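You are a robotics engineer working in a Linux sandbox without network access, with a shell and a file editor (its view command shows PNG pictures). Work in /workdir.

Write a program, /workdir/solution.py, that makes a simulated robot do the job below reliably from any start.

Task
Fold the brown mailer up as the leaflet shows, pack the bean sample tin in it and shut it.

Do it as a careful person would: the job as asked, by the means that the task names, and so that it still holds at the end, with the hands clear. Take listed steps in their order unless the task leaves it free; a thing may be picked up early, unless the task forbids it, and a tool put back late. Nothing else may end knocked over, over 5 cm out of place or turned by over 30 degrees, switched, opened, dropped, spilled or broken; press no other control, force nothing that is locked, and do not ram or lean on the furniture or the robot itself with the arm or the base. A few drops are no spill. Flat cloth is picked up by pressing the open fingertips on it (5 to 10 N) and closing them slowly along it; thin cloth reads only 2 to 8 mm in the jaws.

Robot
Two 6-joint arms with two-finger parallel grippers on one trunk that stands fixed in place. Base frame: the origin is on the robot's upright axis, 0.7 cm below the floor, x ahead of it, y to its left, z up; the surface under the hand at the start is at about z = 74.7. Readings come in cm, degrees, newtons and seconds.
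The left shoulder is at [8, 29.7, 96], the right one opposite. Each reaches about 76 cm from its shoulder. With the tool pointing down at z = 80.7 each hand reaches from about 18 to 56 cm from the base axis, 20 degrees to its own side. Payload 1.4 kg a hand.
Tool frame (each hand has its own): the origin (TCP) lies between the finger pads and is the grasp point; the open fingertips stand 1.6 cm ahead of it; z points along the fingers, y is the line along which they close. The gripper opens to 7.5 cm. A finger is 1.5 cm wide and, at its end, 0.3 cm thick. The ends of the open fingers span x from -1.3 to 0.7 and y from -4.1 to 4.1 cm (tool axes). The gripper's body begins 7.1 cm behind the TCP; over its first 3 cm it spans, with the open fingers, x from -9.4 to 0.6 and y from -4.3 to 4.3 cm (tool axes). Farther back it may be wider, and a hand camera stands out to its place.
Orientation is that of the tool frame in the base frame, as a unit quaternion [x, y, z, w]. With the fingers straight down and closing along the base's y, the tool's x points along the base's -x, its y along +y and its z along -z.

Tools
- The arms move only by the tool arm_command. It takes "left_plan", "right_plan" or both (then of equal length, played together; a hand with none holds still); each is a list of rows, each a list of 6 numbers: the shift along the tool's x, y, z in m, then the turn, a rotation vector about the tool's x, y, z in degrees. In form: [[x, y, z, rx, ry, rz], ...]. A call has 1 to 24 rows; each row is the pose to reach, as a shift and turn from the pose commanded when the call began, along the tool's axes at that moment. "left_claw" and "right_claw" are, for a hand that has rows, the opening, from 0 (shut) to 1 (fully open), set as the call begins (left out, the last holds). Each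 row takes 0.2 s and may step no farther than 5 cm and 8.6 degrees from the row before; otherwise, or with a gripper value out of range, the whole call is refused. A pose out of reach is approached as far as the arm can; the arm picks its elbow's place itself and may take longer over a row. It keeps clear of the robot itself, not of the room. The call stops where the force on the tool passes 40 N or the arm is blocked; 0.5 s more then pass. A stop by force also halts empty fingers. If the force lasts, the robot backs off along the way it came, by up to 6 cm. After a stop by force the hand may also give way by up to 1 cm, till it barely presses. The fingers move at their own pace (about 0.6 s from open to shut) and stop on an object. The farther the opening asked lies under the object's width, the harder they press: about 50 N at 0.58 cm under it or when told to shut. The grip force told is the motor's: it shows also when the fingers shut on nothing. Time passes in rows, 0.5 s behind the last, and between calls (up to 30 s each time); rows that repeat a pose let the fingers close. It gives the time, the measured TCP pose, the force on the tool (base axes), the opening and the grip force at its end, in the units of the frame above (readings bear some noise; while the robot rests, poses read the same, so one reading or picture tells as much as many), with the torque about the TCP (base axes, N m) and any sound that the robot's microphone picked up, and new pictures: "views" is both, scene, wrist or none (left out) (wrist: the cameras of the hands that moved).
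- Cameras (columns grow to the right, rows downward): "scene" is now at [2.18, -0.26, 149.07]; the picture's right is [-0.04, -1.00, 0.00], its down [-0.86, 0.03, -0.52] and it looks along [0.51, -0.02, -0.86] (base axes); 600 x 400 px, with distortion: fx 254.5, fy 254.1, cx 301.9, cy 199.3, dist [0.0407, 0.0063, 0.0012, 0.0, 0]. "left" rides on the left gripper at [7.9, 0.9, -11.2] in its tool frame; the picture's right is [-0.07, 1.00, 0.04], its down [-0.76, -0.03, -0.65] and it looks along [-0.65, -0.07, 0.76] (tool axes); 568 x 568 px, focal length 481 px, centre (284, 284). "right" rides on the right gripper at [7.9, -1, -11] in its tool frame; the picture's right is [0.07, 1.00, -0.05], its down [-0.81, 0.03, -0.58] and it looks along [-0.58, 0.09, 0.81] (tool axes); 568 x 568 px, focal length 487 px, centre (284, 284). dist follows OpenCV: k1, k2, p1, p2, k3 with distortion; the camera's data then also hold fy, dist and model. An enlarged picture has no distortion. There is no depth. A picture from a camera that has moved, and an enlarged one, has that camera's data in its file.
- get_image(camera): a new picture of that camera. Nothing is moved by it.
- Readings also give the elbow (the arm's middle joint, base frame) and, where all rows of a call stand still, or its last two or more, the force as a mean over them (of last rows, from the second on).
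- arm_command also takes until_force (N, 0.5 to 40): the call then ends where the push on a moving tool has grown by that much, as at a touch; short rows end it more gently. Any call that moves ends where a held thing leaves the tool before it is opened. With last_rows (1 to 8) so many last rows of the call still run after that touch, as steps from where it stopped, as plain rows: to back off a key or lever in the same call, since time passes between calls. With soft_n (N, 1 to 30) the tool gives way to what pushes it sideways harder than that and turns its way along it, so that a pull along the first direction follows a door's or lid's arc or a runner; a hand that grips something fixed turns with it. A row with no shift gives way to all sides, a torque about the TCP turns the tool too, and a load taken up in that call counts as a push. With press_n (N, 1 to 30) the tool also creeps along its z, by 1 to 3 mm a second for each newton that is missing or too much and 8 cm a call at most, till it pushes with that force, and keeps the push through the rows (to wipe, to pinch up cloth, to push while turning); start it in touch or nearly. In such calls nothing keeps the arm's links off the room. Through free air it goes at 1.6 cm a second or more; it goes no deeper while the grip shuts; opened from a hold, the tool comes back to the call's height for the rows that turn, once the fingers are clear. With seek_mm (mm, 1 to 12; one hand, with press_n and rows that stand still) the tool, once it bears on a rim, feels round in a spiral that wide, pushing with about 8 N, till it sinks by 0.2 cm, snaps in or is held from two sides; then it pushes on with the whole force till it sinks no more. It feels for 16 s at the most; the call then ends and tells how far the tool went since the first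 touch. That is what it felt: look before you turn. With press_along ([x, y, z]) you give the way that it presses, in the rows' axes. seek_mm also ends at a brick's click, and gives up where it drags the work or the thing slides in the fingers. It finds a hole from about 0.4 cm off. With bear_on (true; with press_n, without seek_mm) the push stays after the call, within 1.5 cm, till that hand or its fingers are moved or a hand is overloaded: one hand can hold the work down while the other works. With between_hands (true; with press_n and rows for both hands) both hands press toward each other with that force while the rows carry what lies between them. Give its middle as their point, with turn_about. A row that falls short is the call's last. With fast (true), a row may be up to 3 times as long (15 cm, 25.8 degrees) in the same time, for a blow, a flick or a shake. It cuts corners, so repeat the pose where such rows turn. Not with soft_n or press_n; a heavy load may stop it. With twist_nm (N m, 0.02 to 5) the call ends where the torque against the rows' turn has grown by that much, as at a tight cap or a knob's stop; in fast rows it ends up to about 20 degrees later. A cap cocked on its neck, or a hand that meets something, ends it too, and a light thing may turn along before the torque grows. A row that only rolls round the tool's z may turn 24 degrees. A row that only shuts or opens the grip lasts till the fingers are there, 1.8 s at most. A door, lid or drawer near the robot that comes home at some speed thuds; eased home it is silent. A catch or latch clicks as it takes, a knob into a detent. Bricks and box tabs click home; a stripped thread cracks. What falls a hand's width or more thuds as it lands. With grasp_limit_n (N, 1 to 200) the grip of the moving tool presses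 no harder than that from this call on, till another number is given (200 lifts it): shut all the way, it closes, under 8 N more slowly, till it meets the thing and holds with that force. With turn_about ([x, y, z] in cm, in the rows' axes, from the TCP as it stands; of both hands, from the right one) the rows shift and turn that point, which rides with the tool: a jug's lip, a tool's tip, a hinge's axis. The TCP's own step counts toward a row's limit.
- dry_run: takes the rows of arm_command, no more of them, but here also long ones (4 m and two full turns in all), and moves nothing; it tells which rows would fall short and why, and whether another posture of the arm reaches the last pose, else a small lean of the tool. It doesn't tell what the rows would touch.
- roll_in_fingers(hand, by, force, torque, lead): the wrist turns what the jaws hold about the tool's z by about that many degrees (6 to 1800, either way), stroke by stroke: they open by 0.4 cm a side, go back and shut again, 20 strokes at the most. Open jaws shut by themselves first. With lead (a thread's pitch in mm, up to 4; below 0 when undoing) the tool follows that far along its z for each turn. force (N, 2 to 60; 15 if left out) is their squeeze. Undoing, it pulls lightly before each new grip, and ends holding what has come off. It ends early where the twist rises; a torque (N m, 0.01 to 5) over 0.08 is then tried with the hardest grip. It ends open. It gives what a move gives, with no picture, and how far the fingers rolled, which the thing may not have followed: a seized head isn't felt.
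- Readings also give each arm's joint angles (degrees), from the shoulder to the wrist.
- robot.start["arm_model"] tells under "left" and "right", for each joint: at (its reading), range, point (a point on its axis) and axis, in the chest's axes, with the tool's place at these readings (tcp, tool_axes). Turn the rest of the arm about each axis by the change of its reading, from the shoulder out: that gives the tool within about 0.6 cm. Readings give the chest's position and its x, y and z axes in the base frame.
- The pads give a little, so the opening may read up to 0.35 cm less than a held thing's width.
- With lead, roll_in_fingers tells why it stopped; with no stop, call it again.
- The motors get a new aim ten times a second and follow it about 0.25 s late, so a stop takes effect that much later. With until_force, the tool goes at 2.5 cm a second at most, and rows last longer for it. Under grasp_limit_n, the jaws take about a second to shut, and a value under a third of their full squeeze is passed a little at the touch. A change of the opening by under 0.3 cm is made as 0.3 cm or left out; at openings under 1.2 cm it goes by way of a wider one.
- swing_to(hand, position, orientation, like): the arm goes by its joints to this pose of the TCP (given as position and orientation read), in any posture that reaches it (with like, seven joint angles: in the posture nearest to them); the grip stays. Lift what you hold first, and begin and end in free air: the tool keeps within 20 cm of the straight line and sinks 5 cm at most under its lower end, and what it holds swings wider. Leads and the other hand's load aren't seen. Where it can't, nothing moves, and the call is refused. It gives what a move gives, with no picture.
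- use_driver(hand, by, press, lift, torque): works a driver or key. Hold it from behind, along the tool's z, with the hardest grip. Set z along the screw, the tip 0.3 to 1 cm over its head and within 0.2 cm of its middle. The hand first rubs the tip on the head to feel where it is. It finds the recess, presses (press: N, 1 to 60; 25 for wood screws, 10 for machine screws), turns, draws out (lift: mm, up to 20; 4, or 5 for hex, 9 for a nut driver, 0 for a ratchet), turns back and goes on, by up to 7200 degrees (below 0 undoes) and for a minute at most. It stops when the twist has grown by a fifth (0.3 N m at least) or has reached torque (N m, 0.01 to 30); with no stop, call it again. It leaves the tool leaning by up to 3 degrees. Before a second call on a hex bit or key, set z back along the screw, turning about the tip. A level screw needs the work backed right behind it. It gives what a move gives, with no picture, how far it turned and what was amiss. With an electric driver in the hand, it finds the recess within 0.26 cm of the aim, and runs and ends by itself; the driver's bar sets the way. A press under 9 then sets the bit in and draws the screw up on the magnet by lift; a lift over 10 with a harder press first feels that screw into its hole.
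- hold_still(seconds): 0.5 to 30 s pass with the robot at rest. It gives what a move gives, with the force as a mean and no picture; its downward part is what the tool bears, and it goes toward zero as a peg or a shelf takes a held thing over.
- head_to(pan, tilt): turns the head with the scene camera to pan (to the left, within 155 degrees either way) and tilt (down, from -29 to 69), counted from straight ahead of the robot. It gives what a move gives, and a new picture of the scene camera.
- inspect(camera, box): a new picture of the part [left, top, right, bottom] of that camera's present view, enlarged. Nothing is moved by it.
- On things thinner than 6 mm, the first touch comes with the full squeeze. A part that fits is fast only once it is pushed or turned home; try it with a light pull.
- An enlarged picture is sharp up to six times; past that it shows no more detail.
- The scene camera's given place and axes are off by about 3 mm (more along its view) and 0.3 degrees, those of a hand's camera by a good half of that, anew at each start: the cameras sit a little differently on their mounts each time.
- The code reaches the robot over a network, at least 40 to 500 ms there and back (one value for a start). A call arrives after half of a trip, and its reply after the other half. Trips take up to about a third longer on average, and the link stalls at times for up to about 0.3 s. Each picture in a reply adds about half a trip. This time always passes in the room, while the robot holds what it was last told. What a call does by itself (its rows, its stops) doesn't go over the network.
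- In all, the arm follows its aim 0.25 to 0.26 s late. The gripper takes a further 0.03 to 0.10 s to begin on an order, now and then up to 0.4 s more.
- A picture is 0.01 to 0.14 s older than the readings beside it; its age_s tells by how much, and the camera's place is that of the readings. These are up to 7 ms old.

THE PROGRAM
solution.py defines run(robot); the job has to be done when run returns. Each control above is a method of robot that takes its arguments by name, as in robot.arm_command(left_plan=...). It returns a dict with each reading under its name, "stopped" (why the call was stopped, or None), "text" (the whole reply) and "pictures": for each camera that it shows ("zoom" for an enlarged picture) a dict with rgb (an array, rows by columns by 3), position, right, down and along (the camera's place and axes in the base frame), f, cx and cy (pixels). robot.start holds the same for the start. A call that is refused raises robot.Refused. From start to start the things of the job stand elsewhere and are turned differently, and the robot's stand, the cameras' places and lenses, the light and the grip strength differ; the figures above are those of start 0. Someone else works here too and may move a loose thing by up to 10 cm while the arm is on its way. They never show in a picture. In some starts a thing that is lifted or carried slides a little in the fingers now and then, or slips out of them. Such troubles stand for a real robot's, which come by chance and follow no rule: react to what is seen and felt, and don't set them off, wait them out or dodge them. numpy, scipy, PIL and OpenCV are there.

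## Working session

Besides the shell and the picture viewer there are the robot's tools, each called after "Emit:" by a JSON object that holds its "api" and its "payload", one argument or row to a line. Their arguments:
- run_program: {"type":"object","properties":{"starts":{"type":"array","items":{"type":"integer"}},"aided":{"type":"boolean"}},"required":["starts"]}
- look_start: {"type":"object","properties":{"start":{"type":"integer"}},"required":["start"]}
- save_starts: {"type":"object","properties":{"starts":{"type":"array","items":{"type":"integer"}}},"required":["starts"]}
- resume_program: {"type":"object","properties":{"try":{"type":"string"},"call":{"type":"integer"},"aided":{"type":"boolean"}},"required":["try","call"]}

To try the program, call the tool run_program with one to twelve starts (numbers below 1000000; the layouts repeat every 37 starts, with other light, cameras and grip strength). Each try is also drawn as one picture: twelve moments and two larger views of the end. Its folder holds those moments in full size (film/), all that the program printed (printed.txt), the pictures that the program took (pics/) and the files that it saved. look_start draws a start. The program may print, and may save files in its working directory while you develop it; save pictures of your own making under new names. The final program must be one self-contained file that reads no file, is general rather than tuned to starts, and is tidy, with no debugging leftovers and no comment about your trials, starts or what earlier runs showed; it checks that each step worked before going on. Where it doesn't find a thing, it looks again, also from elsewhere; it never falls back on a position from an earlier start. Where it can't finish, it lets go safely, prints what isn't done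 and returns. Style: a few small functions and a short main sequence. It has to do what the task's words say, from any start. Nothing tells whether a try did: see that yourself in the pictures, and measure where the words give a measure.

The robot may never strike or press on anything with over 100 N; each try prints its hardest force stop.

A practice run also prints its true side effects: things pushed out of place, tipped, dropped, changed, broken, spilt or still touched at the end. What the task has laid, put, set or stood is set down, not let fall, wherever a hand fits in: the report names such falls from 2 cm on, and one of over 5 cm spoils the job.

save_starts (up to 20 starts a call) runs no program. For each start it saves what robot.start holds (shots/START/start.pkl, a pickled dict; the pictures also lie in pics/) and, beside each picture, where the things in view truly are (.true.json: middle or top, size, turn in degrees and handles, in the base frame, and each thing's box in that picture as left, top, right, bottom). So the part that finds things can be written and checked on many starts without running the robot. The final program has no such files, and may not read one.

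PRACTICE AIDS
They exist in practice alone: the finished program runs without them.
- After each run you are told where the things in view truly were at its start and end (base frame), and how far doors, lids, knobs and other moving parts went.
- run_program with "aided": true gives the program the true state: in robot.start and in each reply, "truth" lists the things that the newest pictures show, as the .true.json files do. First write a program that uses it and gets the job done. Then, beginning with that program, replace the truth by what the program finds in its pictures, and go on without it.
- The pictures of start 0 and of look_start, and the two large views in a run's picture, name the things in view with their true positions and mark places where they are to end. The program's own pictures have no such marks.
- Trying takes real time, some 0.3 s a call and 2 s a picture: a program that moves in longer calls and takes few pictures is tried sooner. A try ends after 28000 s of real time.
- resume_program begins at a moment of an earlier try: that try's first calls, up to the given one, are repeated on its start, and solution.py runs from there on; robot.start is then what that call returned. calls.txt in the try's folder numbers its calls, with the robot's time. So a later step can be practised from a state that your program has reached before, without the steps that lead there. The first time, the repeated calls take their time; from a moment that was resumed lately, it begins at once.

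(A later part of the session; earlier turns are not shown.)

```bash
cd /workdir && cat m5_bench.py m6_skills.py
```

```text
# ---------------------------------------------------------------- the bench

PARKED = np.array([-60, -15, 95, 72, 90, 0])


class Bench(Rig):
    """The robot with all that it knows of the table, the leaflet, the mailer and the tin."""

    def __init__(self, robot):
        super().__init__(robot)
        self.mailer = Mailer([0, 0, TABLE_GUESS, 0])
        self.tin = self.station = self.edge = self.wide = self.holder = self.grip = self.held = None
        self.fence, self.locked, self.tops = NOTHING, set(), {}
        self.random = np.random.default_rng(0)

    def inland(self, points):
        """How far points lie from the table's edge."""
        return (points @ self.edge[0] - self.edge[1]).min(-1)

    def things(self):
        return np.vstack([self.fence, tin_balls(self.tin), self.mailer.balls()])

    def other(self, arm):
        return self.left if arm is self.right else self.right

    def room(self, arm, pose, things, touching=False):
        """The least distance of the arm from these things, the robot's mount and the table."""
        balls = arm.balls(pose)
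        _, _, z, r = balls.T
        return min(ball_gap(balls, things), mount_gap(balls), (z - r)[r > 1.2 * touching].min() - self.mailer.place[2])

    def route(self, arm, goal):
        """A way through free air, even in the joints, with detours as far as they are needed."""
        other = self.other(arm)
        things = np.vstack([self.things(), other.body() + [0, 0, 0, 2]])
        ends = np.array([arm.link_angles(), arm.angles_for(goal)[0]])
        rooms = [min(3, self.room(arm, pose, things) - .3) for pose in (arm.pose(), goal)]
        for attempt in range(600):
            detour = self.random.normal(size=(2, 6)) * [1, 1, 1, 1, .6, 1] + [0, -1, 0, 0, 0, 0]
            knots = np.linspace(*ends, 4) + np.pad(detour, ((1, 1), (0, 0))) * min(attempt / 5, 25)
            knots[1:3] = np.clip(knots[1:3], JOINT_LOW + [8, 8, 40, 8, 8, 8], JOINT_HIGH - 8)
            way = [arm.corrected(q, arm.errors) for a, b in zip(knots, knots[1:])
                   for q in np.linspace(a, b, int(max(abs(b - a) / [3, 3, 3, 5, 5, 6])) + 2)[1:]]
            if all(arm.angles_for(pose)[1] > 0 and self.room(arm, pose, things) >
                   min(3, *(r + norm(pose.p - end.p) / 6 for r, end in zip(rooms, (way[0], goal)))) for pose in way):
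                return way
        raise Failed(f'the {arm.name} hand finds no free way')

    def travel(self, arm, goal, gap=None, **options):
        arm.contact = NIL
        if gap is not None and abs(gap - arm.gap) > .3:
            self.move({arm: [arm.goal]}, gap=gap)
        if not self.move({arm: self.route(arm, goal)}, step=4.4, **options):
            raise Failed(f'the {arm.name} hand was stopped on its way')

    def park(self, *arms):
        for arm in arms:
            if max(abs(arm.q - PARKED)) > 6:
                self.travel(arm, arm.corrected(PARKED, arm.errors))
            if arm.unsure:
                self.swing(arm, Pose(*forward(arm.side, PARKED)[:2]))

    def look_wide(self, pan=12, tilt=56):
        self.wide = self.take(self.robot.head_to(pan=pan, tilt=tilt))['pictures']['scene']
        return self.wide

    def look_close(self, point, width):
        half = np.array([width / 2, width / 3])
        middle = np.clip(project(self.wide, point), half, [600, 400] - half)
        box = np.r_[middle - half, middle + half].astype(int).tolist()
        self.seen = self.robot.inspect(camera='scene', box=box)
        return self.seen['pictures']['zoom']


GAZES = (12, 56), (-15, 56), (35, 58), (10, 45)


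def find_blank(bench, height_spread=.001):
    for gaze in GAZES:
        place = spot_blank(bench.look_wide(*gaze), bench.mailer.place[2])
        if place is not None:
            place, support = fit_blank(bench.look_close(Mailer(place).world(6 * V), 240), place, height_spread)
            if support > 120:
                bench.mailer = Mailer(place)
                return
    raise Failed('the flat mailer was not found')


def survey(bench):
    """Find the blank, the table's edge, the leaflet and the tin."""
    bench.move({arm: [Pose(*forward(arm.side, q)[:2]) for q in np.linspace(arm.q, [arm.q[0], *PARKED[1:]], 4)]
                for arm in bench.arms}, step=4)
    bench.park(*bench.arms)
    find_blank(bench, 1.5)
    bench.edge, bench.fence = map_table(bench.wide, bench.mailer)
    find_tin(bench)


def find_tin(bench):
    for gaze in GAZES:
        place = spot_tin(bench.look_wide(*gaze), bench.mailer.place[2])
        bench.tin = None if place is None else fit_tin(bench.look_close(place[:3] + TIN[2] * Z, 102), place)
        if bench.tin is not None:
            return
    raise Failed('the tin was not found')


def viewpoints(bench, arm, count):
    """Poses, as unlike each other as can be, from which the hand's camera sees corners of the blank."""
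    things, found = bench.things(), []
    for _ in range(1500):
        lean, tilt, roll, distance = bench.random.uniform([-5, -10, -110, 25], [35, 50, 110, 32])
        R = turn(-lean * V) @ turn(-arm.side * tilt * U) @ axes(-Z, -U) @ turn(roll * Z)
        corner = bench.mailer.world(bench.random.choice([[17, -8, 0], [17, 8, 0], [12, 14, 0], [10, 25, 0]])
                                    * [bench.random.choice([-1, 1]), 1, 1])
        pose = Pose(corner - R @ ([7.9, 0, -12.7] + distance * unit([-.4, 0, 1])), R)
        q, margin = arm.angles_for(pose)
        if margin > 10 and bench.inland(corner) > 5 and corner[0] > 26 and bench.room(arm, pose, things) > 4:
            found.append((q / [15, 20, 25, 25, 20, 50], pose))
    chosen = [min(found, key=lambda view: norm(view[0] - np.mean([q for q, _ in found], 0)))]
    while len(chosen) < count:
        chosen.append(max(found, key=lambda view: min(norm(view[0] - q) for q, _ in chosen)))
    return [pose for _, pose in chosen[:1] + sorted(chosen[1:], key=lambda view: view[0][5])]


def calibrate(bench, arm, count):
    """Learn how the arm truly stands at its readings, from its camera's pictures of the flat blank."""
    rests = []
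    for pose in viewpoints(bench, arm, count):
        bench.travel(arm, pose)
        bench.take(bench.robot.hold_still(seconds=.5))
        rests.append((arm.q, arm.lag()))
        arm.views.append(take_view(arm, bench.mailer, bench.robot.get_image(camera=arm.name)['pictures'][arm.name]))
    arm.learn_friction(rests)
    agreeing = fit_arm(arm)
    print('  calibrated', arm.name, agreeing, len(arm.views))
    bench.park(arm)
    return agreeing

# ---------------------------------------------------------------- handling card

def tip(point, z, x=-V, force=NIL):
    return Pose(np.array(point, float), axes(z, x), np.array(force, float))


def slant(right, front=0):
    """The way the fingers point when the hand leans so far to the right and to the front."""
    return unit([-sin(right) * cos(front), sin(front), -cos(right) * cos(front)])


def shifted(pose, by, force=NIL):
    return Pose(pose.p + by, pose.R, np.array(force, float))


def reach(bench, arm, pose, gap=0):
    bench.travel(arm, bench.mailer.hand(pose), gap)


def bracing(grip, pose):
    """The holding hand's pose that takes up half of the other hand's sideways push."""
    return grip._replace(force=grip.force - .55 * pose.force * (U + V))


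def stroke(bench, arm, poses, step=1., **options):
    """Lead a hand through poses that are given in the mailer's axes."""
    ways = {arm: poses}
    if bench.grip is not None:
        ways[bench.other(arm)] = [bench.grip if bench.held == 'ears' else bracing(bench.grip, pose) for pose in poses]
    if not bench.move({arm: list(map(bench.mailer.hand, way)) for arm, way in ways.items()}, step, **options):
        raise Failed(f'the {arm.name} hand was stopped')


def withdraw(bench, arm, *shifts):
    """Stop pushing, and go by these shifts along the mailer's axes."""
    now = Pose(bench.mailer.local(arm.pose().p), turn(-bench.mailer.place[3] * Z) @ arm.pose().R)
    stroke(bench, arm, [shifted(now, by) for by in np.cumsum([NIL, *shifts], 0)], 1.5)


def first_good(options, ease):
    """The first of these options whose ease reaches 1, or else the best one."""
    tried = []
    for option in options:
        tried.append((ease(option), option))
        if tried[-1][0] >= 1:
            break
    return max(tried, key=lambda pair: pair[0])[1]


def leeway(bench, arm, way):
    """How freely the arm can be led through these poses: 1 is ample, 0 is at a limit."""
    return min(min(inverse(arm.side, *c[:2])[1] / 7, mount_gap(arm.balls(c)) / 1.5)
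               for c in arm.commands(list(map(bench.mailer.hand, way))))


def hold(bench, arm, spots, way, force, swept=NOTHING):
    """Press the card down at one of these spots, clear of the other hand's way."""
    other, hand = bench.other(arm), bench.mailer.hand
    hardest = max(way, key=lambda pose: norm(pose.force[:2]))
    way = list(map(hand, way))
    passing = np.vstack([other.balls(pose, 2) for pose in (way + other.commands(way))[::-1 - len(way) // 6]]) + [0, 0, 0, 1]
    things = np.vstack([bench.things(), swept, passing])

    def ease(grip):
        commands = arm.commands([hand(grip), hand(bracing(grip, hardest))])
        margin = min(arm.angles_for(hand(grip))[1], *(inverse(arm.side, *c[:2])[1] for c in commands)) / 4 - 1
        if margin < 0 or bench.inland(hand(grip).p) < 1.5 or max(norm(c.p - hand(grip).p) for c in commands) > 13.5:
            return -9
        balls = np.vstack([arm.balls(c) for c in commands])
        room = min(1, margin, bench.room(arm, hand(grip), things, True), ball_gap(balls, passing), mount_gap(balls))
        return room - 4 * (1 + grip.force[2] / force)
    grip = first_good((tip((*spot, CARD)[:3], slant(-arm.side * right, front), turn(roll * Z) @ -V, -force * share * Z)
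                       for share, spot, right, front, roll in
                       product((1, .8, .65), spots, (15, 30, 45), (10, 25, -10, 40), (0, 30, -30, 60, -60, 90, -90))), ease)
    print('  hold', grip.p[:2], grip.R[:, 2], grip.R[:, 0], round(grip.force[2]), round(ease(grip), 1))
    if ease(grip) < -4:
        raise Failed(f'the {arm.name} hand finds no hold')
    bear_down(bench, arm, grip)


def bear_down(bench, arm, grip):
    reach(bench, arm, shifted(grip, 2.5 * Z))
    stroke(bench, arm, [shifted(grip, NIL), grip])
    bench.holder, bench.grip = arm, grip


def let_go(bench, upright=False):
    arm, grip, pinched = bench.holder, bench.grip, bench.held == 'front'
    bench.holder = bench.grip = bench.held = None
    if pinched:
        bench.mailer.folds['front'] = 90 if upright or 'front' in bench.locked else 48
        grip = front_grip(arm, max(60, bench.mailer.folds['front']))
        stroke(bench, arm, [shifted(grip, NIL, -6 * Z)])
        stroke(bench, arm, [shifted(grip, NIL)], gap=4)
    withdraw(bench, arm, -3.5 * pinched * grip.R[:, 2], 3 * Z)


Edge = namedtuple('Edge', 'panel spot R push bend')


def prying(mailer, edge, angle, extra=0):
    bend = edge.bend * min(1, angle / 18) + extra
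    return pushing(mailer, edge.panel, angle, (*edge.spot, 0), edge.R, bend, edge.push)


def pry(bench, arm, edge, top):
    """Butt the fingertips against a panel's free edge and carry it up by friction. Gives the angle reached."""
    mailer, out = bench.mailer, PANELS[edge.panel].out
    start = prying(mailer, edge, 0)
    seat = Z if bench.inland(mailer.world(start.p)) > 0 else Z / 8
    reach(bench, arm, shifted(start, 1.8 * out + 3 * Z))
    stroke(bench, arm, [shifted(start, off * out, -down * seat - inward * out) for off, down, inward in
                        ((1.2, 0, 0), (1.2, 4, 0), (.1, 4, 7), (.1, 8, 3), (.1, 6, edge.push), (0, 0, edge.push))], .7)
    reached, extra = -9, 1
    while extra < 8:
        finger = mailer.local(arm.pose().p)
        angle = mailer.angle_of(edge.panel, finger)
        miss = (finger - prying(mailer, edge, angle).p) @ out
        print('%.0f' % angle, end=' ')
        if abs(miss) > 1.5:
            break
        reached, extra = angle, extra + .5 * (angle < reached + 1)
        if reached > top:
            break
        stroke(bench, arm, [prying(mailer, edge, max(angle, 0) + 4, extra)], .15)
    withdraw(bench, arm, (3 + 6 * (1 - cos(min(reached, 90)))) * out)
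    note(bench, 'pried')
    return reached


def pushing(mailer, name, angle, point, R, force, inward=0):
    """The pose that pushes on this point of a panel when that is folded so far."""
    mailer = mailer.bent(name, angle)
    along, up = mailer.ways(name)
    return Pose(mailer.folded(name, np.array(point, float)), R, force * up - inward * along)


def touching(mailer, name, spot, R, force=0):
    """The pose at which the shut fingers, with their tips over this spot of a panel's face, just touch it."""
    frame = mailer.folded(name, np.array([spot, NIL, U, V, -Z if spot[2] else Z]))
    point, ways = frame[0], frame[2:] - frame[1]
    balls = SHUT_HAND[:, :3] @ (ways @ R).T + (*spot[:2], 0)
    aside = (balls[:, :2] @ RIMS[name][:, :2].T + RIMS[name][:, 2]).max(1, initial=0)
    over = aside < SHUT_HAND[:, 3]
    off = max(balls[over, 2] + np.sqrt(SHUT_HAND[over, 3] ** 2 - aside[over] ** 2))
    return Pose(point - off * ways[2], R, force * ways[2]), off


def cheapest_path(costs, steps):
    """One choice from each row of costs, such that they are least together with the steps between them."""
    total, links = costs[0], []
    for row in costs[1:]:
        links.append((total + steps).argmin(1))
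        total = (total + steps).min(1) + row
    path = [total.argmin()]
    for link in links[::-1]:
        path.insert(0, link[path[0]])
    return path


def plan_fold(bench, arm, name, spot, states, forces):
    """Poses that push on a spot of a panel through these states of the mailer, with the hand clear of all else."""
    hands = np.array([axes(slant(-arm.side * out, front), -V + Z) @ turn(roll * Z) for out, front, roll in
                      product(range(-15, 76, 15), range(-15, 61, 15), range(-120, 121, 20))])

    def cost(state, R, things):
        pose, off = touching(state, name, spot, R)
        margin = arm.angles_for(state.hand(pose))[1]
        if margin < 6 or off > 5 or pose.p[2] < .2:
            return 99
        return off + max(0, 18 - margin) / 5 + 2 * max(0, 2 - bench.room(arm, state.hand(pose), things, True))
    costs, other = [], bench.other(arm)
    for state in states:
        things = np.vstack([bench.fence, tin_balls(bench.tin), state.balls(set(PANELS) - set(family(name))), other.body()])
        costs.append([cost(state, R, things) for R in hands])
    path = cheapest_path(np.array(costs), 4 * np.expm1(3 - np.einsum('aij,bij->ab', hands, hands)))
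    print('  plan', name, np.array([row[k] for row, k in zip(costs, path)]), [(k // 78 * 15 - 15, k // 13 % 6 * 15 - 15, k % 13 * 20 - 120) for k in map(int, path[::len(path) // 2 - 1 or 1])])
    return [touching(state, name, spot, hands[k], force)[0] for state, k, force in zip(states, path, forces)]


Sweep = namedtuple('Sweep', 'name angles way')


def plan_sweep(bench, arm, name, spot, top, force, by=None, give=None):
    """Plan to fold a crease to the top angle by a spot of its panel, or of the one named, while others give way."""
    mailer, rest = bench.mailer, bench.mailer.folds[name]
    radius = (spot - PANELS[name].hinge) @ PANELS[name].out
    way = np.sign(top - rest)
    angles = np.linspace(rest - way * (4 + 60 / radius), top, int(abs(top - rest) / 14) + 3)
    loads = np.clip(way * (angles - rest) / (12 + .8 * max(0, rest)), 0, 1)
    states = [mailer.bent(name, angle) for angle in angles]
    for state, load, (kin, stiffness) in ((*pair, item) for pair in zip(states, loads) for item in (give or {}).items()):
        p, _, push = touching(state, by or name, spot, np.eye(3), force * load)[0]
        lever = state.folded(by or name, np.array(spot)) - state.folded(kin, PANELS[kin].hinge)
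        state.folds[kin] += np.cross(lever, push) @ np.cross(*state.ways(kin)) / stiffness
    return Sweep(name, angles, plan_fold(bench, arm, by or name, spot, states, force * loads))


def sweep(bench, arm, plan, rest):
    """Push a panel as planned, let it spring back to its rest, and draw the fingers off it."""
    name, angles, way = plan
    reach(bench, arm, shifted(way[0], -7 * way[0].R[:, 2]))
    stroke(bench, arm, way[:1], 1.5)
    follow(bench, arm, way[1:] + way[-1:])
    note(bench, 'top', arm)
    back = way[max(0, np.argmin(abs(angles - rest)) - 1):]
    stroke(bench, arm, eased(back[:0:-1]) + [shifted(back[0], -off * back[0].R[:, 2]) for off in (0, 7)], 1.5)
    bench.mailer.folds[name] = rest


def eased(way):
    return [pose._replace(force=pose.force / 2) for pose in way]


def follow(bench, arm, way, watched=U + V + Z):
    """Go through poses one by one, and push harder or softer wherever the fingers trail or run ahead."""
    extra = NIL
    for pose in way:
        arm.goal = arm.pose()._replace(force=arm.goal.force)
        stroke(bench, arm, [shifted(pose, NIL, pose.force + extra)], .7)
        miss = (pose.p - bench.mailer.local(arm.pose().p)) * watched
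        extra = np.clip(extra + .9 * np.clip(miss, -1.2, 1.2), -3.5, 3.5)
        trace(bench, arm, extra)
        if norm(miss) > 2.8:
            raise Failed(f'the {arm.name} hand strayed from its way')
```

```bash
cd /workdir && cat m7_steps.py m9_main.py x6.py x7.py xd.py
```

```text
# ---------------------------------------------------------------- front wall and back wall

def settled(angle):
    """Where a crease comes to rest after it was folded so far."""
    return .55 * angle - 3


def overfold(bench, name, usual):
    """How far to fold a crease so that it rests square: as usual, or by as much more as it fell short before."""
    bench.tops[name] = min(176, bench.tops[name] + (89 - bench.mailer.folds[name]) / .6 * (bench.mailer.folds[name] > 65)
                           if name in bench.tops else usual)
    return bench.tops[name]


def wedge(bench, arm, entry, way):
    """Slide the leaning fingers under a lifted flap as far as its root, and lift what it hangs on."""
    reach(bench, arm, shifted(entry, 2 * Z - .5 * U))
    stroke(bench, arm, [shifted(entry, NIL, -Z), shifted(between(entry, way[0], 5)[1], NIL, 3 * U - Z),
                        shifted(way[0], NIL, 4 * U - Z)], .7)
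    note(bench, 'under', arm)
    follow(bench, arm, [shifted(pose, NIL, pose.force + (1 + .5 * pose.force[2]) * U) for pose in way[1:]], V + Z)
    note(bench, 'lifted', arm)


def lift_ear(bench):
    edge = Edge('left front ear', (-16.65, -9.3), axes(slant(0, 5), -V), 7, 1.5)
    hold(bench, bench.right, product((2, 4, 6), (-2, 0, 2)), [prying(bench.mailer, edge, a) for a in range(0, 70, 10)], 24)
    bench.mailer.folds[edge.panel] = settled(pry(bench, bench.left, edge, 55))


def lift_front(bench):
    R = turn(-10 * Z) @ axes(slant(-54, 3), -V)
    way = [pushing(bench.mailer, 'front', a, (-9.6, -11.3, -min(.5, a / 20)), turn(-.5 * min(a, 56) * U) @ R, 7 * min(1, a / 14))
           for a in (*range(0, 65, 8), 64)]
    hold(bench, bench.right, product((0, 2), (0, 2)), way, 24, bench.mailer.swept('front', 75))
    wedge(bench, bench.left, shifted(way[0], -7.5 * U), way)
    stroke(bench, bench.left, eased(way[:2:-1]) + [shifted(way[2], NIL), shifted(way[2], -8 * U)])
    bench.mailer.folds['front'] = settled(70)


def front_grip(arm, angle, lean=20):
    """The pose that pinches the front wall and holds it at this angle, and the mailer down by it."""
    R = turn((90 - angle) * U)
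    return Pose(R @ [(lean / 9 - 9) * arm.side, 0, 3] - HALF_DEPTH * V, R @ axes(slant(-lean * arm.side), -arm.side * U), -16 * Z)


def to_front(bench, arm, lean):
    """The way to the front wall, as it leans: above it, with the open fingers round it, and pinching it."""
    rest = bench.mailer.folds['front']
    angle = np.clip(rest + 18, 60, 90)
    grip = shifted(front_grip(arm, angle, lean), NIL)
    around = shifted(grip, max(0, WALL * sin(angle - rest) - 1.3) * turn((90 - angle) * U) @ -V)
    return [shifted(around, -3.5 * grip.R[:, 2] + 2 * Z + V), shifted(around, -3.5 * grip.R[:, 2]), around, grip]


def take_front(bench, arm, lean=20):
    above, *down, grip = to_front(bench, arm, lean)
    reach(bench, arm, above, 5)
    stroke(bench, arm, down)
    note(bench, 'around', arm)
    stroke(bench, arm, [grip] * 5, gap=0, grasp_limit_n=200)
    note(bench, 'pinched %.2f' % arm.gap, arm)
    if not .1 < arm.gap < .6:
        raise Failed('the front wall is not in the fingers')


def tipped(pose, pivot, by, force=NIL):
    return Pose(pivot + (pose.p - pivot) @ turn(by).T, turn(by) @ pose.R, turn(by) @ force)


def crease_back(bench):
    """Hold the back wall flat and tilt the base up by the front wall, so that afterwards the lid stays lifted."""
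    def tilting(lean):
        return [tipped(front_grip(arm, 60 - tilt / 2.2, lean), HALF_DEPTH * V, -tilt * U, min(2.4, tilt / 5) * Z)
                for tilt in range(0, 85, 12)]
    mailer, arm = bench.mailer, bench.left
    lean = first_good((30, 38, 22, 45, 14), lambda lean: leeway(bench, arm, to_front(bench, arm, lean) + tilting(lean)))
    way = tilting(lean)
    card = Pose(np.vstack([mailer.folded(name, COVER[name]) for name in set(PANELS) - set(family('back'))]), np.eye(3))
    swept = np.vstack([mailer.world(tipped(card, HALF_DEPTH * V, -tilt * U).p) for tilt in (50, 70, 88)])
    hold(bench, bench.right, product((6, 8.5), (9, 10)), way, 18, np.insert(swept, 3, CARD, 1))
    take_front(bench, arm, lean)
    follow(bench, arm, way[1:])
    note(bench, 'top', arm)
    stroke(bench, arm, [shifted(pose, NIL) for pose in way[:2:-1]], 2)
    let_go(bench)
    mailer.folds['back'] = 33
    withdraw(bench, bench.right, 8 * Z + 6 * U)
    bench.park(bench.right)
    stroke(bench, arm, [shifted(pose, NIL) for pose in way[2::-1]], 2)
    stroke(bench, arm, [shifted(front_grip(arm, angle, lean), NIL, -8 * Z) for angle in (60, 75, 90, 75, 60)])
    stroke(bench, arm, way[:1], gap=4)
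    withdraw(bench, arm, -3.5 * way[0].R[:, 2], 3 * Z + V)
    mailer.folds['front'] = settled(90)


def raise_back(bench):
    arm = bench.right if bench.mailer.place[1] < 2 or bench.inland(bench.mailer.world(15 * U)) < 2.5 else bench.left
    plan = plan_sweep(bench, arm, 'back', (-12 * arm.side, 19.5, 0), 138, 2.7, 'lid', {'lid': 2.5})
    hold(bench, bench.other(arm), [(u * arm.side, 0) for u in (15, 16.5, 19)], plan.way, 26, bench.mailer.swept('back', 155))
    sweep(bench, arm, plan, 72)


# ---------------------------------------------------------------- ears and side walls

FINGER_EDGE, NOTCH_PUSH = np.array([-3.1, 0, -3.2]), U / 6 - Z


def pinch_front(bench, arm):
    """Hold the front wall upright, and the mailer down by it."""
    take_front(bench, arm)
    stroke(bench, arm, [front_grip(arm, 90)])
    bench.holder, bench.grip, bench.held, bench.mailer.folds['front'] = arm, front_grip(arm, 90), 'front', 90
    note(bench, 'upright', arm)


def fold_ear(bench, arm, wall):
    name, spot = f'{arm.name} {wall} ear', (-14.5 * arm.side, 9.1 if wall == 'back' else -9.6, 0)
    sweep(bench, arm, plan_sweep(bench, arm, name, spot, overfold(bench, name, 165), 2.2, give={'back': .9} if wall == 'back' else None), 88)


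def hold_ears(bench):
    """Lay the fingers' slanted edges in the notch between the left ears, and so hold both long walls upright."""
    arm, mailer, R = bench.left, bench.mailer, turn(-10 * Z) @ axes(slant(-36, 12), U)

    def bearing(back, spot, force):
        point = mailer.bent('back', back).folded('left back ear', np.array([*spot, CARD / 2]))
        return Pose(point - 1.5 * V - R @ FINGER_EDGE, R, force * NOTCH_PUSH)
    way = [bearing(back, (-13.7, 12.5), push) for back, push in zip(np.linspace(mailer.folds['back'], 92, 4), (3, 5, 7, 9))]
    grip = bearing(92, (-15.3, 11.9), 22)
    reach(bench, arm, shifted(way[0], 3.5 * Z - 3 * V - 2 * U), 1.2)
    bench.grip = front_grip(bench.holder, 93)
    stroke(bench, arm, [shifted(way[0], 1.2 * Z)])
    arm.contact = FINGER_EDGE
    for pose in way + [shifted(grip, NIL, push * NOTCH_PUSH + along * V) for push, along in ((12, -5), (18, -7), (18, 8), (22, 0))]:
        stroke(bench, arm, [pose], .5)
        note(bench, 'notch', arm)
    let_go(bench, True)
    bench.holder, bench.grip, bench.held = arm, grip._replace(p=mailer.local(arm.pose().p)), 'ears'
    mailer.folds.update(front=90, back=90)
    note(bench, 'alone', arm)


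def lean_lid(bench):
    """Bend the lid back a little, so that its wings are out of the inner walls' way."""
    sweep(bench, bench.right, plan_sweep(bench, bench.right, 'lid', (1, 24.5, CARD), -22, 2.4), -9)


def raise_side(bench, arm):
    """Tip the mailer up by its front wall, put the fingers under the side's flap, and fold that up."""
    s, mailer, holder, (outer, _, inner) = -arm.side, bench.mailer, bench.holder, family(arm.name + ' outer')
    R, level, before = axes(slant(52 * s, 15), -V), front_grip(holder, 90), holder.pose().p
    way = [touching(mailer.bent(outer, wall).bent(inner, mailer.folds[inner] + 14), inner, (21 * s, -2, 0), R, 1.7)[0]
           for wall in np.linspace(12, 90, 8)]
    reach(bench, arm, shifted(way[0], 6 * s * U + Z))
    bench.grip = shifted(tipped(level, level.p, -8 * s * V), 2.5 * Z, Z)
    stroke(bench, arm, [shifted(way[0], 6 * s * U), shifted(way[0], NIL)], .7)
    note(bench, 'under', arm)
    for bench.grip in shifted(level, NIL, -2 * Z), level:
        stroke(bench, arm, way[:1], .7)
    mailer.place[:2] += (holder.pose().p - before)[:2]
    note(bench, 'lowered', arm)
    bench.grip = front_grip(holder, 82)
    follow(bench, arm, way[1:])
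    note(bench, 'top', arm)
    stroke(bench, arm, [shifted(pose, NIL) for pose in way[:1:-1]] + [shifted(way[1], 5 * s * U)], 1.5)
    mailer.folds.update({outer: settled(90), 'front': 82})


PALM_EDGE = np.array([.3, 0, -8.7])


def straddling(mailer, arm, wall, top, lean, spot=(19.7, -2), gap=4.2):
    """The pose with one finger on this spot of the inner wall and the other outside, and that finger's place."""
    s, (outer, strip, inner) = -arm.side, family(arm.name + ' outer')
    state = mailer.bent(outer, wall).bent(strip, top).bent(inner, mailer.folds[inner] + 10 * (top > mailer.folds[strip] + 4))
    finger = state.folded(inner, np.array([spot[0] * s, spot[1], -.1]))
    return tip(finger + gap / 2 * (s * cos(lean) * U - sin(lean) * Z), slant(lean * s, 24)), finger


def creasing(mailer, arm, wall, top, lean, moments, *where):
    """The straddling pose whose push gives these moments at the outer wall's foot and at its top."""
    pose, finger = straddling(mailer, arm, wall, top, lean, *where)
    outer, strip, _ = family(arm.name + ' outer')
    levers = [np.cross(arm.side * V, finger - mailer.bent(outer, wall).folded(name, PANELS[name].hinge)) for name in (outer, strip)]
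    return shifted(pose, NIL, np.linalg.solve([*levers, V], [*moments, 0]))


def crease_top(bench, arm):
    """Stand the outer wall up, bend its top crease over the ears, and fold that further while the wall leans out."""
    s, mailer, (outer, strip, _) = -arm.side, bench.mailer, family(arm.name + ' outer')
    rest = mailer.folds[outer]
    way = [creasing(mailer, arm, wall, mailer.folds[strip] + 2, 50, np.interp(wall, [rest, 90], [0, 2.5]) * np.array([8.85, 2.6]))
           for wall in np.linspace(max(26, rest - 12), 90, 7)]
    way = [shifted(pose, NIL, np.interp(wall, [rest, 90], [0, 2.5]) * mailer.bent(outer, wall).ways(outer)[1])
           for pose, wall in zip(way, np.linspace(max(26, rest - 12), 90, 7))]
    over = [shifted(straddling(mailer, arm, 90, top, lean)[0], NIL, -force * (s * cos(dip) * U + sin(dip) * Z))
            for top, lean, dip, force in ((8, 50, 22, 5), (22, 48, 36, 8), (45, 45, 56, 8.5), (64, 38, 72, 9))]
    reach(bench, arm, shifted(way[0], 6 * s * U), 4.2)
    stroke(bench, arm, way[:1])
    follow(bench, arm, way[1:] + way[-1:])
    note(bench, 'up', arm)
    for pose in over:
        stroke(bench, arm, [pose], .3)
        if norm(mailer.local(arm.pose().p) - pose.p) > 2.3:
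            raise Failed('the finger slid off the inner wall')
    note(bench, 'over', arm)
    follow(bench, arm, [creasing(mailer, arm, wall, top, 30, (foot, 23)) for wall, top, foot in
                        ((82, 80, 8), (72, 90, -3), (60, 100, -12), (48, 107, -16))], U)
    note(bench, 'out', arm)
    stroke(bench, arm, [creasing(mailer, arm, 50, top, 30, (0, moment)) for top, moment in ((85, 10), (60, 0), (35, 0))])
    mailer.folds.update({outer: 49, strip: settled(108)})
    note(bench, 'creased', arm)


def roll_side(bench, arm):
    """Roll the inner wall over the ears, hold it to the outer wall, and press its tabs home with the palm."""
    s, mailer = -arm.side, bench.mailer
    rest, strip, _ = (mailer.folds[name] for name in family(arm.name + ' outer'))
    way = [creasing(mailer, arm, wall, top, lean, moments, (21.5, -1), 5.8) for wall, top, lean, *moments in
           ((rest, strip - 20, 30, 0, 0), (rest, strip, 30, 0, 0), (60, strip + 6, 30, 7, 3), (75, strip + 10, 28, 17, 5),
            (90, 68, 25, 28, 9), (90, 80, 18, 34, 26))]
    down = tip((9.3 * s, -.5, 3.5), slant(0, 26), -V, -3 * Z)
    around = tip((9.8 * s, 2.5, 1.8), slant(0, 48), -V)
    stroke(bench, arm, way[:1], gap=5.8)
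    follow(bench, arm, way[1:], U)
    note(bench, 'home', arm)
    stroke(bench, arm, [down], .4)
    note(bench, 'down', arm)
    stroke(bench, arm, [around], .5, gap=4.4, grasp_limit_n=200)
    note(bench, 'around', arm)
    shut = shifted(around, .7 * s * U)
    stroke(bench, arm, [shut] * 4, gap=1.)
    note(bench, 'shut %.2f' % arm.gap, arm)
    arm.contact = PALM_EDGE
    for push, gap in (12, 1.), (22, 1.), (22, .65), (22, 0), (22, 1.4), (10, 1.4), (0, 2.8):
        stroke(bench, arm, [shifted(shut, -.6 * Z, -push * Z)] * 2, .3, gap=gap)
        note(bench, 'palm %.2f %.1f %.1f %.1f lean %.1f' % (arm.gap, *[bench.tf[n] for n in family(arm.name + ' outer')], np.degrees(np.arccos(-arm.pose().R[2, 2]))), arm)
    withdraw(bench, arm, 6 * Z - 3 * V)
    note(bench, 'off', arm)
    mailer.folds.update(dict.fromkeys(family(arm.name + ' outer'), 90))


def seat_side(bench, arm):
    pose = tip((-10.4 * arm.side, 0, WALL + CARD), slant(0, 10), -arm.side * U)
    reach(bench, arm, shifted(pose, 2.5 * Z))
    stroke(bench, arm, [shifted(pose, .3 * Z), shifted(pose, NIL, -22 * Z)])
    note(bench, 'seat', arm)
    withdraw(bench, arm, 3 * Z)


# ---------------------------------------------------------------- the job

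def look(bench):
    """Take the free hands out of the way and see how the mailer stands."""
    bench.park(*(arm for arm in bench.arms if arm is not bench.holder))
    if bench.holder and not bench.held:
        let_go(bench)
        bench.park(*bench.arms)
    loose = [name for name in NAMES[1:] if name not in bench.locked]
    pic = bench.look_close(bench.mailer.world(3 * V + 5 * Z), 180)
    score = likeness(pic, np.vstack([arm.balls(arm.pose()) for arm in bench.arms]))
    bench.mailer = checked(bench, pic, fit_mailer(score, bench.mailer, loose))


def recover(bench):
    """Let go of everything, and take both hands away."""
    for _ in range(3):
        try:
            for arm in sorted(bench.arms, key=lambda arm: arm is bench.holder):
                if arm is bench.holder:
                    let_go(bench)
                elif bench.room(arm, arm.pose(), bench.things()) < 3:
                    bench.move({arm: [shifted(arm.pose(), -back * arm.pose().R[:, 2]) for back in (0, 0, 0, 6)]}, 1.5,
                               gap=arm.gap + 1.5 * (arm.gap > .1))
                arm.load = NOTHING
            bench.park(*bench.arms)
            return
        except (Failed, bench.robot.Refused) as trouble:
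            print('While letting go:', trouble)


def ensure(bench, aim, done, step, tries=3, check=look, needed=True):
    """Do a step and check it, again and again till its aim is reached."""
    for _ in range(tries):
        if done():
            return
        begin(bench, aim)
        try:
            step()
            check(bench)
        except (Failed, bench.robot.Refused) as trouble:
            print(f'Trying to {aim}: {trouble}')
            recover(bench)
            check(bench)
    if needed and not done():
        raise Failed(f'could not {aim}')


def astray(bench):
    return max(abs(bench.mailer.place - bench.station) / [.8, 1.2, 9, 2.2])


def fold(bench, name, low, step, *args, high=125, unless=lambda: False, **options):
    def attempt():
        if astray(bench) > 2 and not bench.held:
            drag_mailer(bench)
            look(bench)
        step(bench, *args)
    ensure(bench, f'fold the {name}', lambda: unless() or low < bench.mailer.folds[name] < high, attempt, **options)


def make_room(bench):
    survey(bench)
    for arm in bench.arms:
        calibrate(bench, arm, 5)
    bench.station = choose_station(bench)
    there = Mailer(bench.station)
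    keep_out = np.vstack([*(Mailer(place).footprint()[::2] for place in blank_path(bench, bench.fence)[2:]),
                          there.footprint() + [0, 0, 0, 1.5], placed(there, RIGHT_HAND_ROOM)])
    print('station', bench.station, 'blank', bench.mailer.place, 'tin', bench.tin, 'edge %.0f %.0f' % (atan(*bench.edge[0][1::-1, 0]), bench.edge[1][0]))
    ensure(bench, 'slide the tin aside', lambda: ball_gap(tin_balls(bench.tin), keep_out) > -.5,
           lambda: slide_tin(bench, keep_out), 4, find_tin)
    ensure(bench, 'turn the blank to face the robot', lambda: astray(bench) < 1, lambda: drag_mailer(bench), 6, find_blank, False)
    find_blank(bench, 1.5)
    for arm in bench.arms:
        arm.views = []
        calibrate(bench, arm, 11)


def raise_walls(bench):
    def past(name, angle):
        return lambda: bench.mailer.folds[name] > angle
    fold(bench, 'left front ear', 22, lift_ear, unless=past('front', 14), tries=4)
    fold(bench, 'front', 27, lift_front)
    fold(bench, 'back', 18, crease_back)
    fold(bench, 'back', 68, raise_back)


def hold_front(bench, arm):
    if bench.holder is bench.other(arm):
        let_go(bench)
        look(bench)
    ensure(bench, 'hold the front wall upright', lambda: bench.held == 'front', lambda: pinch_front(bench, arm))


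def fold_ears(bench, arm):
    hold_front(bench, bench.other(arm))
    for wall in 'back', 'front':
        fold(bench, f'{arm.name} {wall} ear', 70, fold_ear, arm, wall)


def lock_side(bench, arm):
    outer, top, inner = family(arm.name + ' outer')
    begin(bench, 'roll')
    crease_top(bench, arm)
    begin(bench, 'roll2')
    roll_side(bench, arm)
    if bench.held == 'front':
        let_go(bench)
        bench.park(bench.other(arm))
    seat_side(bench, arm)
    bench.locked |= {'front', 'back', arm.name + ' front ear', arm.name + ' back ear', outer, top, inner}
    bench.mailer.folds.update(dict.fromkeys(bench.locked, 90))
    look(bench)


def fold_sides(bench):
    left, right = bench.arms
    fold_ears(bench, right)
    fold(bench, 'right outer', 32, raise_side, right)
    fold_ears(bench, left)
    ensure(bench, 'hold the ears down', lambda: bench.held == 'ears', lambda: hold_ears(bench))
    fold(bench, 'lid', -30, lean_lid, high=-4)
    lock_side(bench, right)
    hold_front(bench, right)
    fold(bench, 'left outer', 32, raise_side, left)
    lock_side(bench, left)


def pack(bench):
    def check(bench):
        look(bench)
        find_tin(bench)
    find_tin(bench)
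    ensure(bench, 'pack the tin', lambda: norm(bench.mailer.local(bench.tin[:3])) < 5, lambda: pack_tin(bench), 7, check)
    bench.packed, bench.tin = bench.mailer.local(bench.tin[:3]), None


def shut(bench):
    for arm in bench.arms[::-1]:
        fold(bench, arm.name + ' wing', 80, fold_wing, arm)
    fold(bench, 'lid', 30, lower_lid)
    fold(bench, 'tuck', 80, tuck_in)
    fold(bench, 'lid', 85, press_lid)
def main(robot):
    b=Bench(Count(robot));L,R=b.arms
    make_room(b);raise_walls(b);fold_sides(b);pack(b);shut(b)
def main(robot):
    bench=b=restore(robot,'089_start13/c442');left,right=b.arms
    roll_side(b,right);seat_side(b,right);look(b)
    begin(b,'one side')

# ---- dev helpers
import pickle, time, os
np.set_printoptions(precision=1, suppress=True, linewidth=200)
_take = Rig.take
def take(self, reply):
    for l in reply['text'].split('\n'):
        if not l.startswith(('t:', 'left_', 'right_', 'chest', 'head', 'stops so')) and 'joints allow' not in l and 'pics/' not in l: print('  >>', l[:130])
    track(self, reply.get('truth'))
    return _take(self, reply)
Rig.take = take
class Count:
    def __init__(s, robot, n=0): s.r, s.n, s.start, s.Refused = robot, n, robot.start, robot.Refused
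    def __getattr__(s, k):
        def f(**kw):
            r = getattr(s.r, k)(**kw); s.n += 1; return r
        return f
def short(n): return n.replace('brown mailer', '').replace(' wall', '').replace('lid wing', 'wing').replace(' flap', '').strip()
def true_place(truth):
    T = {short(t['name']): t for t in truth}; m = T.get('')
    if m is None: return None
    A = [(0, 0)]; B = [m['centre'][:2]]
    for n in ('front', 'back', 'left outer', 'right outer'):
        if n in T: A += [PANELS[n].hinge[:2]]; B += [T[n]['pivot'][:2]]
    A = np.array(A) @ [1, 1j]; B = np.array(B) @ [1, 1j]
    a = np.angle(((B - B.mean()) * np.conj(A - A.mean())).sum() + 10 * np.exp(1j * np.radians(m['yaw']))); o = B.mean() - A.mean() * np.exp(1j * a)
    return np.array([o.real, o.imag, m['centre'][2], np.degrees(a), m['tilt']])
SHOTS = []
USE_TRUTH = True
QUIET = True
def track(b, T):
    if not T: return
    if not hasattr(b, 'tf'): b.tf = dict.fromkeys(PANELS, 0.); b.tp = None; b.shown = dict(b.tf)
    b.fresh = set()
    for t in T:
        if 'now' in t and short(t['name']) in PANELS: b.tf[short(t['name'])] = t['now']; b.fresh.add(short(t['name']))
    p = true_place(T)
    if p is not None and (b.tp is None or len(b.fresh) > 4 or norm(p - b.tp) > .7): b.tp = p
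def changes(b):
    o = ''
    for n, v in b.tf.items():
        if abs(v - b.shown[n]) > (.7 if n in ('front', 'back') and v > 84 else 2.5): o += '%s=%.0f ' % (sh(n), v); b.shown[n] = v
    return o
def sh(n): return n.replace('left ', 'L').replace('right ', 'R').replace(' ear', 'E')
_print = print
def print(*a, **k):
    with open('full.txt', 'a') as f: _print(*a, **k, file=f)
    if not QUIET or str(a[0]).startswith(('EXC', 'Trying', 'While', 'Not', 'END')): _print(*a, **k)
def note(b, tag='', arm=None):
    if not hasattr(b, 'bias'): return
    o = ''
    if arm: o += '%s tip %s err %s m%d ' % (arm.name[0], b.mailer.local(arm.pose().p), b.mailer.local(arm.pose().p) - b.mailer.local(arm.goal.p), arm.angles_for(arm.goal)[1])
    d = b.tp[:4] + b.bias - b.mailer.place
    if norm(d[:3]) > .3 or abs(d[3]) > 1 or b.tp[4]: o += 'MOVED %s tilt %d ' % (d, b.tp[4])
    print('  ', b.robot.n, tag, o + changes(b))
def trace(b, arm, extra):
    if not hasattr(b, 'bias'): return
    keep = dict(b.shown); note(b, '~ x%s' % extra, arm); b.shown = keep
def checked(b, pic, seen):
    if not hasattr(b, 'bias'):
        SHOTS.append((b.robot.n, pic, None, None, np.vstack([a.balls(a.pose()) for a in b.arms]), b.mailer.place, dict(b.mailer.folds), set(b.locked)))
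        print('  SEE', len(SHOTS) - 1, seen.place, ' '.join('%s=%.0f' % (sh(n), v) for n, v in seen.folds.items() if abs(v) > 4 and n not in b.locked)); return seen
    track(b, b.seen.get('truth')); tr = Mailer(b.tp[:4] + b.bias, b.tf); tr.place[2] = seen.place[2]
    SHOTS.append((b.robot.n, pic, tr.place.copy(), dict(b.tf), np.vstack([a.balls(a.pose()) for a in b.arms]), b.mailer.place, dict(b.mailer.folds), set(b.locked)))
    print('  LOOK', len(SHOTS) - 1, 'moved', (tr.place - b.mailer.place)[[0, 1, 3]], changes(b), '| vision', (seen.place - tr.place)[[0, 1, 3]],
          ' '.join('%s %.0f/%.0f' % (sh(n), seen.folds[n], v) for n, v in b.tf.items() if abs(seen.folds[n] - v) > 4.5 and n not in b.locked))
    tr.folds.update(dict.fromkeys(b.locked, 90))
    return tr if USE_TRUTH else seen
def begin(b, aim):
    if hasattr(b, 'tf') and not hasattr(b, 'bias') and aim.startswith('fold'): b.bias = b.mailer.place - b.tp[:4]; print('bias', b.bias)
    print('##', b.robot.n, aim, '%.0fs' % (time.time() - T0)); save(b, 'c%d' % b.robot.n)
T0 = time.time()
def save(b, name):
    r = b.robot; b.robot = None; st = dict(b.__dict__); st['arms'] = [{**a.__dict__, 'views': []} for a in b.arms]; st['holder'] = b.holder and b.holder.name; st['seen'] = None; st['mailer'] = b.mailer.__dict__; del st['left'], st['right']
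    pickle.dump((r.n, st), open(name + '.ck', 'wb')) if False else open(name + '.ck', 'wb').write(pickle.dumps((r.n, plain(st)))); b.robot = r
def plain(x):
    if isinstance(x, Pose): return ('POSE', *x)
    if isinstance(x, dict): return {k: plain(v) for k, v in x.items()}
    if isinstance(x, list): return [plain(v) for v in x]
    return x
def restore(robot, *paths):
    def off(path):
        st = pickle.load(open('/workdir/runs/' + path + '.ck', 'rb'))[1]['reply']
        return sum(norm(np.subtract(st[k + '_position'], robot.start[k + '_position'])) for k in ('left', 'right')) + abs(st['t'] - robot.start['t']) / 5
    path = min(paths, key=off); print('from', path, off(path))
    n, st = pickle.load(open('/workdir/runs/' + path + '.ck', 'rb')); b = Bench(Count(robot, n))
    for a, d in zip(b.arms, st.pop('arms')): a.__dict__.update({k: Pose(*v[1:]) if isinstance(v, tuple) else v for k, v in d.items()})
    b.mailer.__dict__.update(st.pop('mailer')); del st['robot']; b.__dict__.update(st)
    if b.grip is not None: b.grip = Pose(*b.grip[1:]); b.holder = getattr(b, b.holder); b.held = b.held or ('front' if b.grip.p[1] < -5 else None)
    return b
def run(robot):
    try: main(robot)
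    except Exception as e:
        import traceback; print('EXC', repr(e), [(f.name, f.lineno) for f in traceback.extract_tb(e.__traceback__)][1:])
    print('END %.0fs' % (time.time() - T0)); robot.head_to(pan=-150, tilt=-25)
    pickle.dump(SHOTS, open('shots.pkl', 'wb')); pickle.dump(LOG, open('log.pkl', 'wb'))
_send = Rig.send
def send(self, commands, options):
    n = max(map(len, commands.values())); P = [commands.get(a, [a.command] * n) for a in self.arms]
    g = [ball_gap(self.left.balls(l), self.right.balls(r)) for l, r in zip(*P)]; k = int(np.argmin(g))
    if g[k] < 1:
        A, B = self.left.balls(P[0][k]), self.right.balls(P[1][k]); G = cdist(A[:, :3], B[:, :3]) - A[:, 3:] - B[:, 3]
        print('  ARMS %.1f' % g[k], *np.unravel_index(G.argmin(), G.shape))
    for a in commands:
        q, m = min((inverse(a.side, *c[:2]) for c in commands[a]), key=lambda t: t[1])
        if m < 1: print('  LIMIT', a.name, q)
    ok = _send(self, commands, options)
    for a in commands: LOG.append((a.side, ok, a.q, inverse(a.side, *commands[a][-1][:2])[0], commands[a][-1].force, self.reply[a.name + '_ft_force'], self.reply[a.name + '_torque'], a.pose().p - a.goal.p))
    return ok
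LOG = []
Rig.send = send
```

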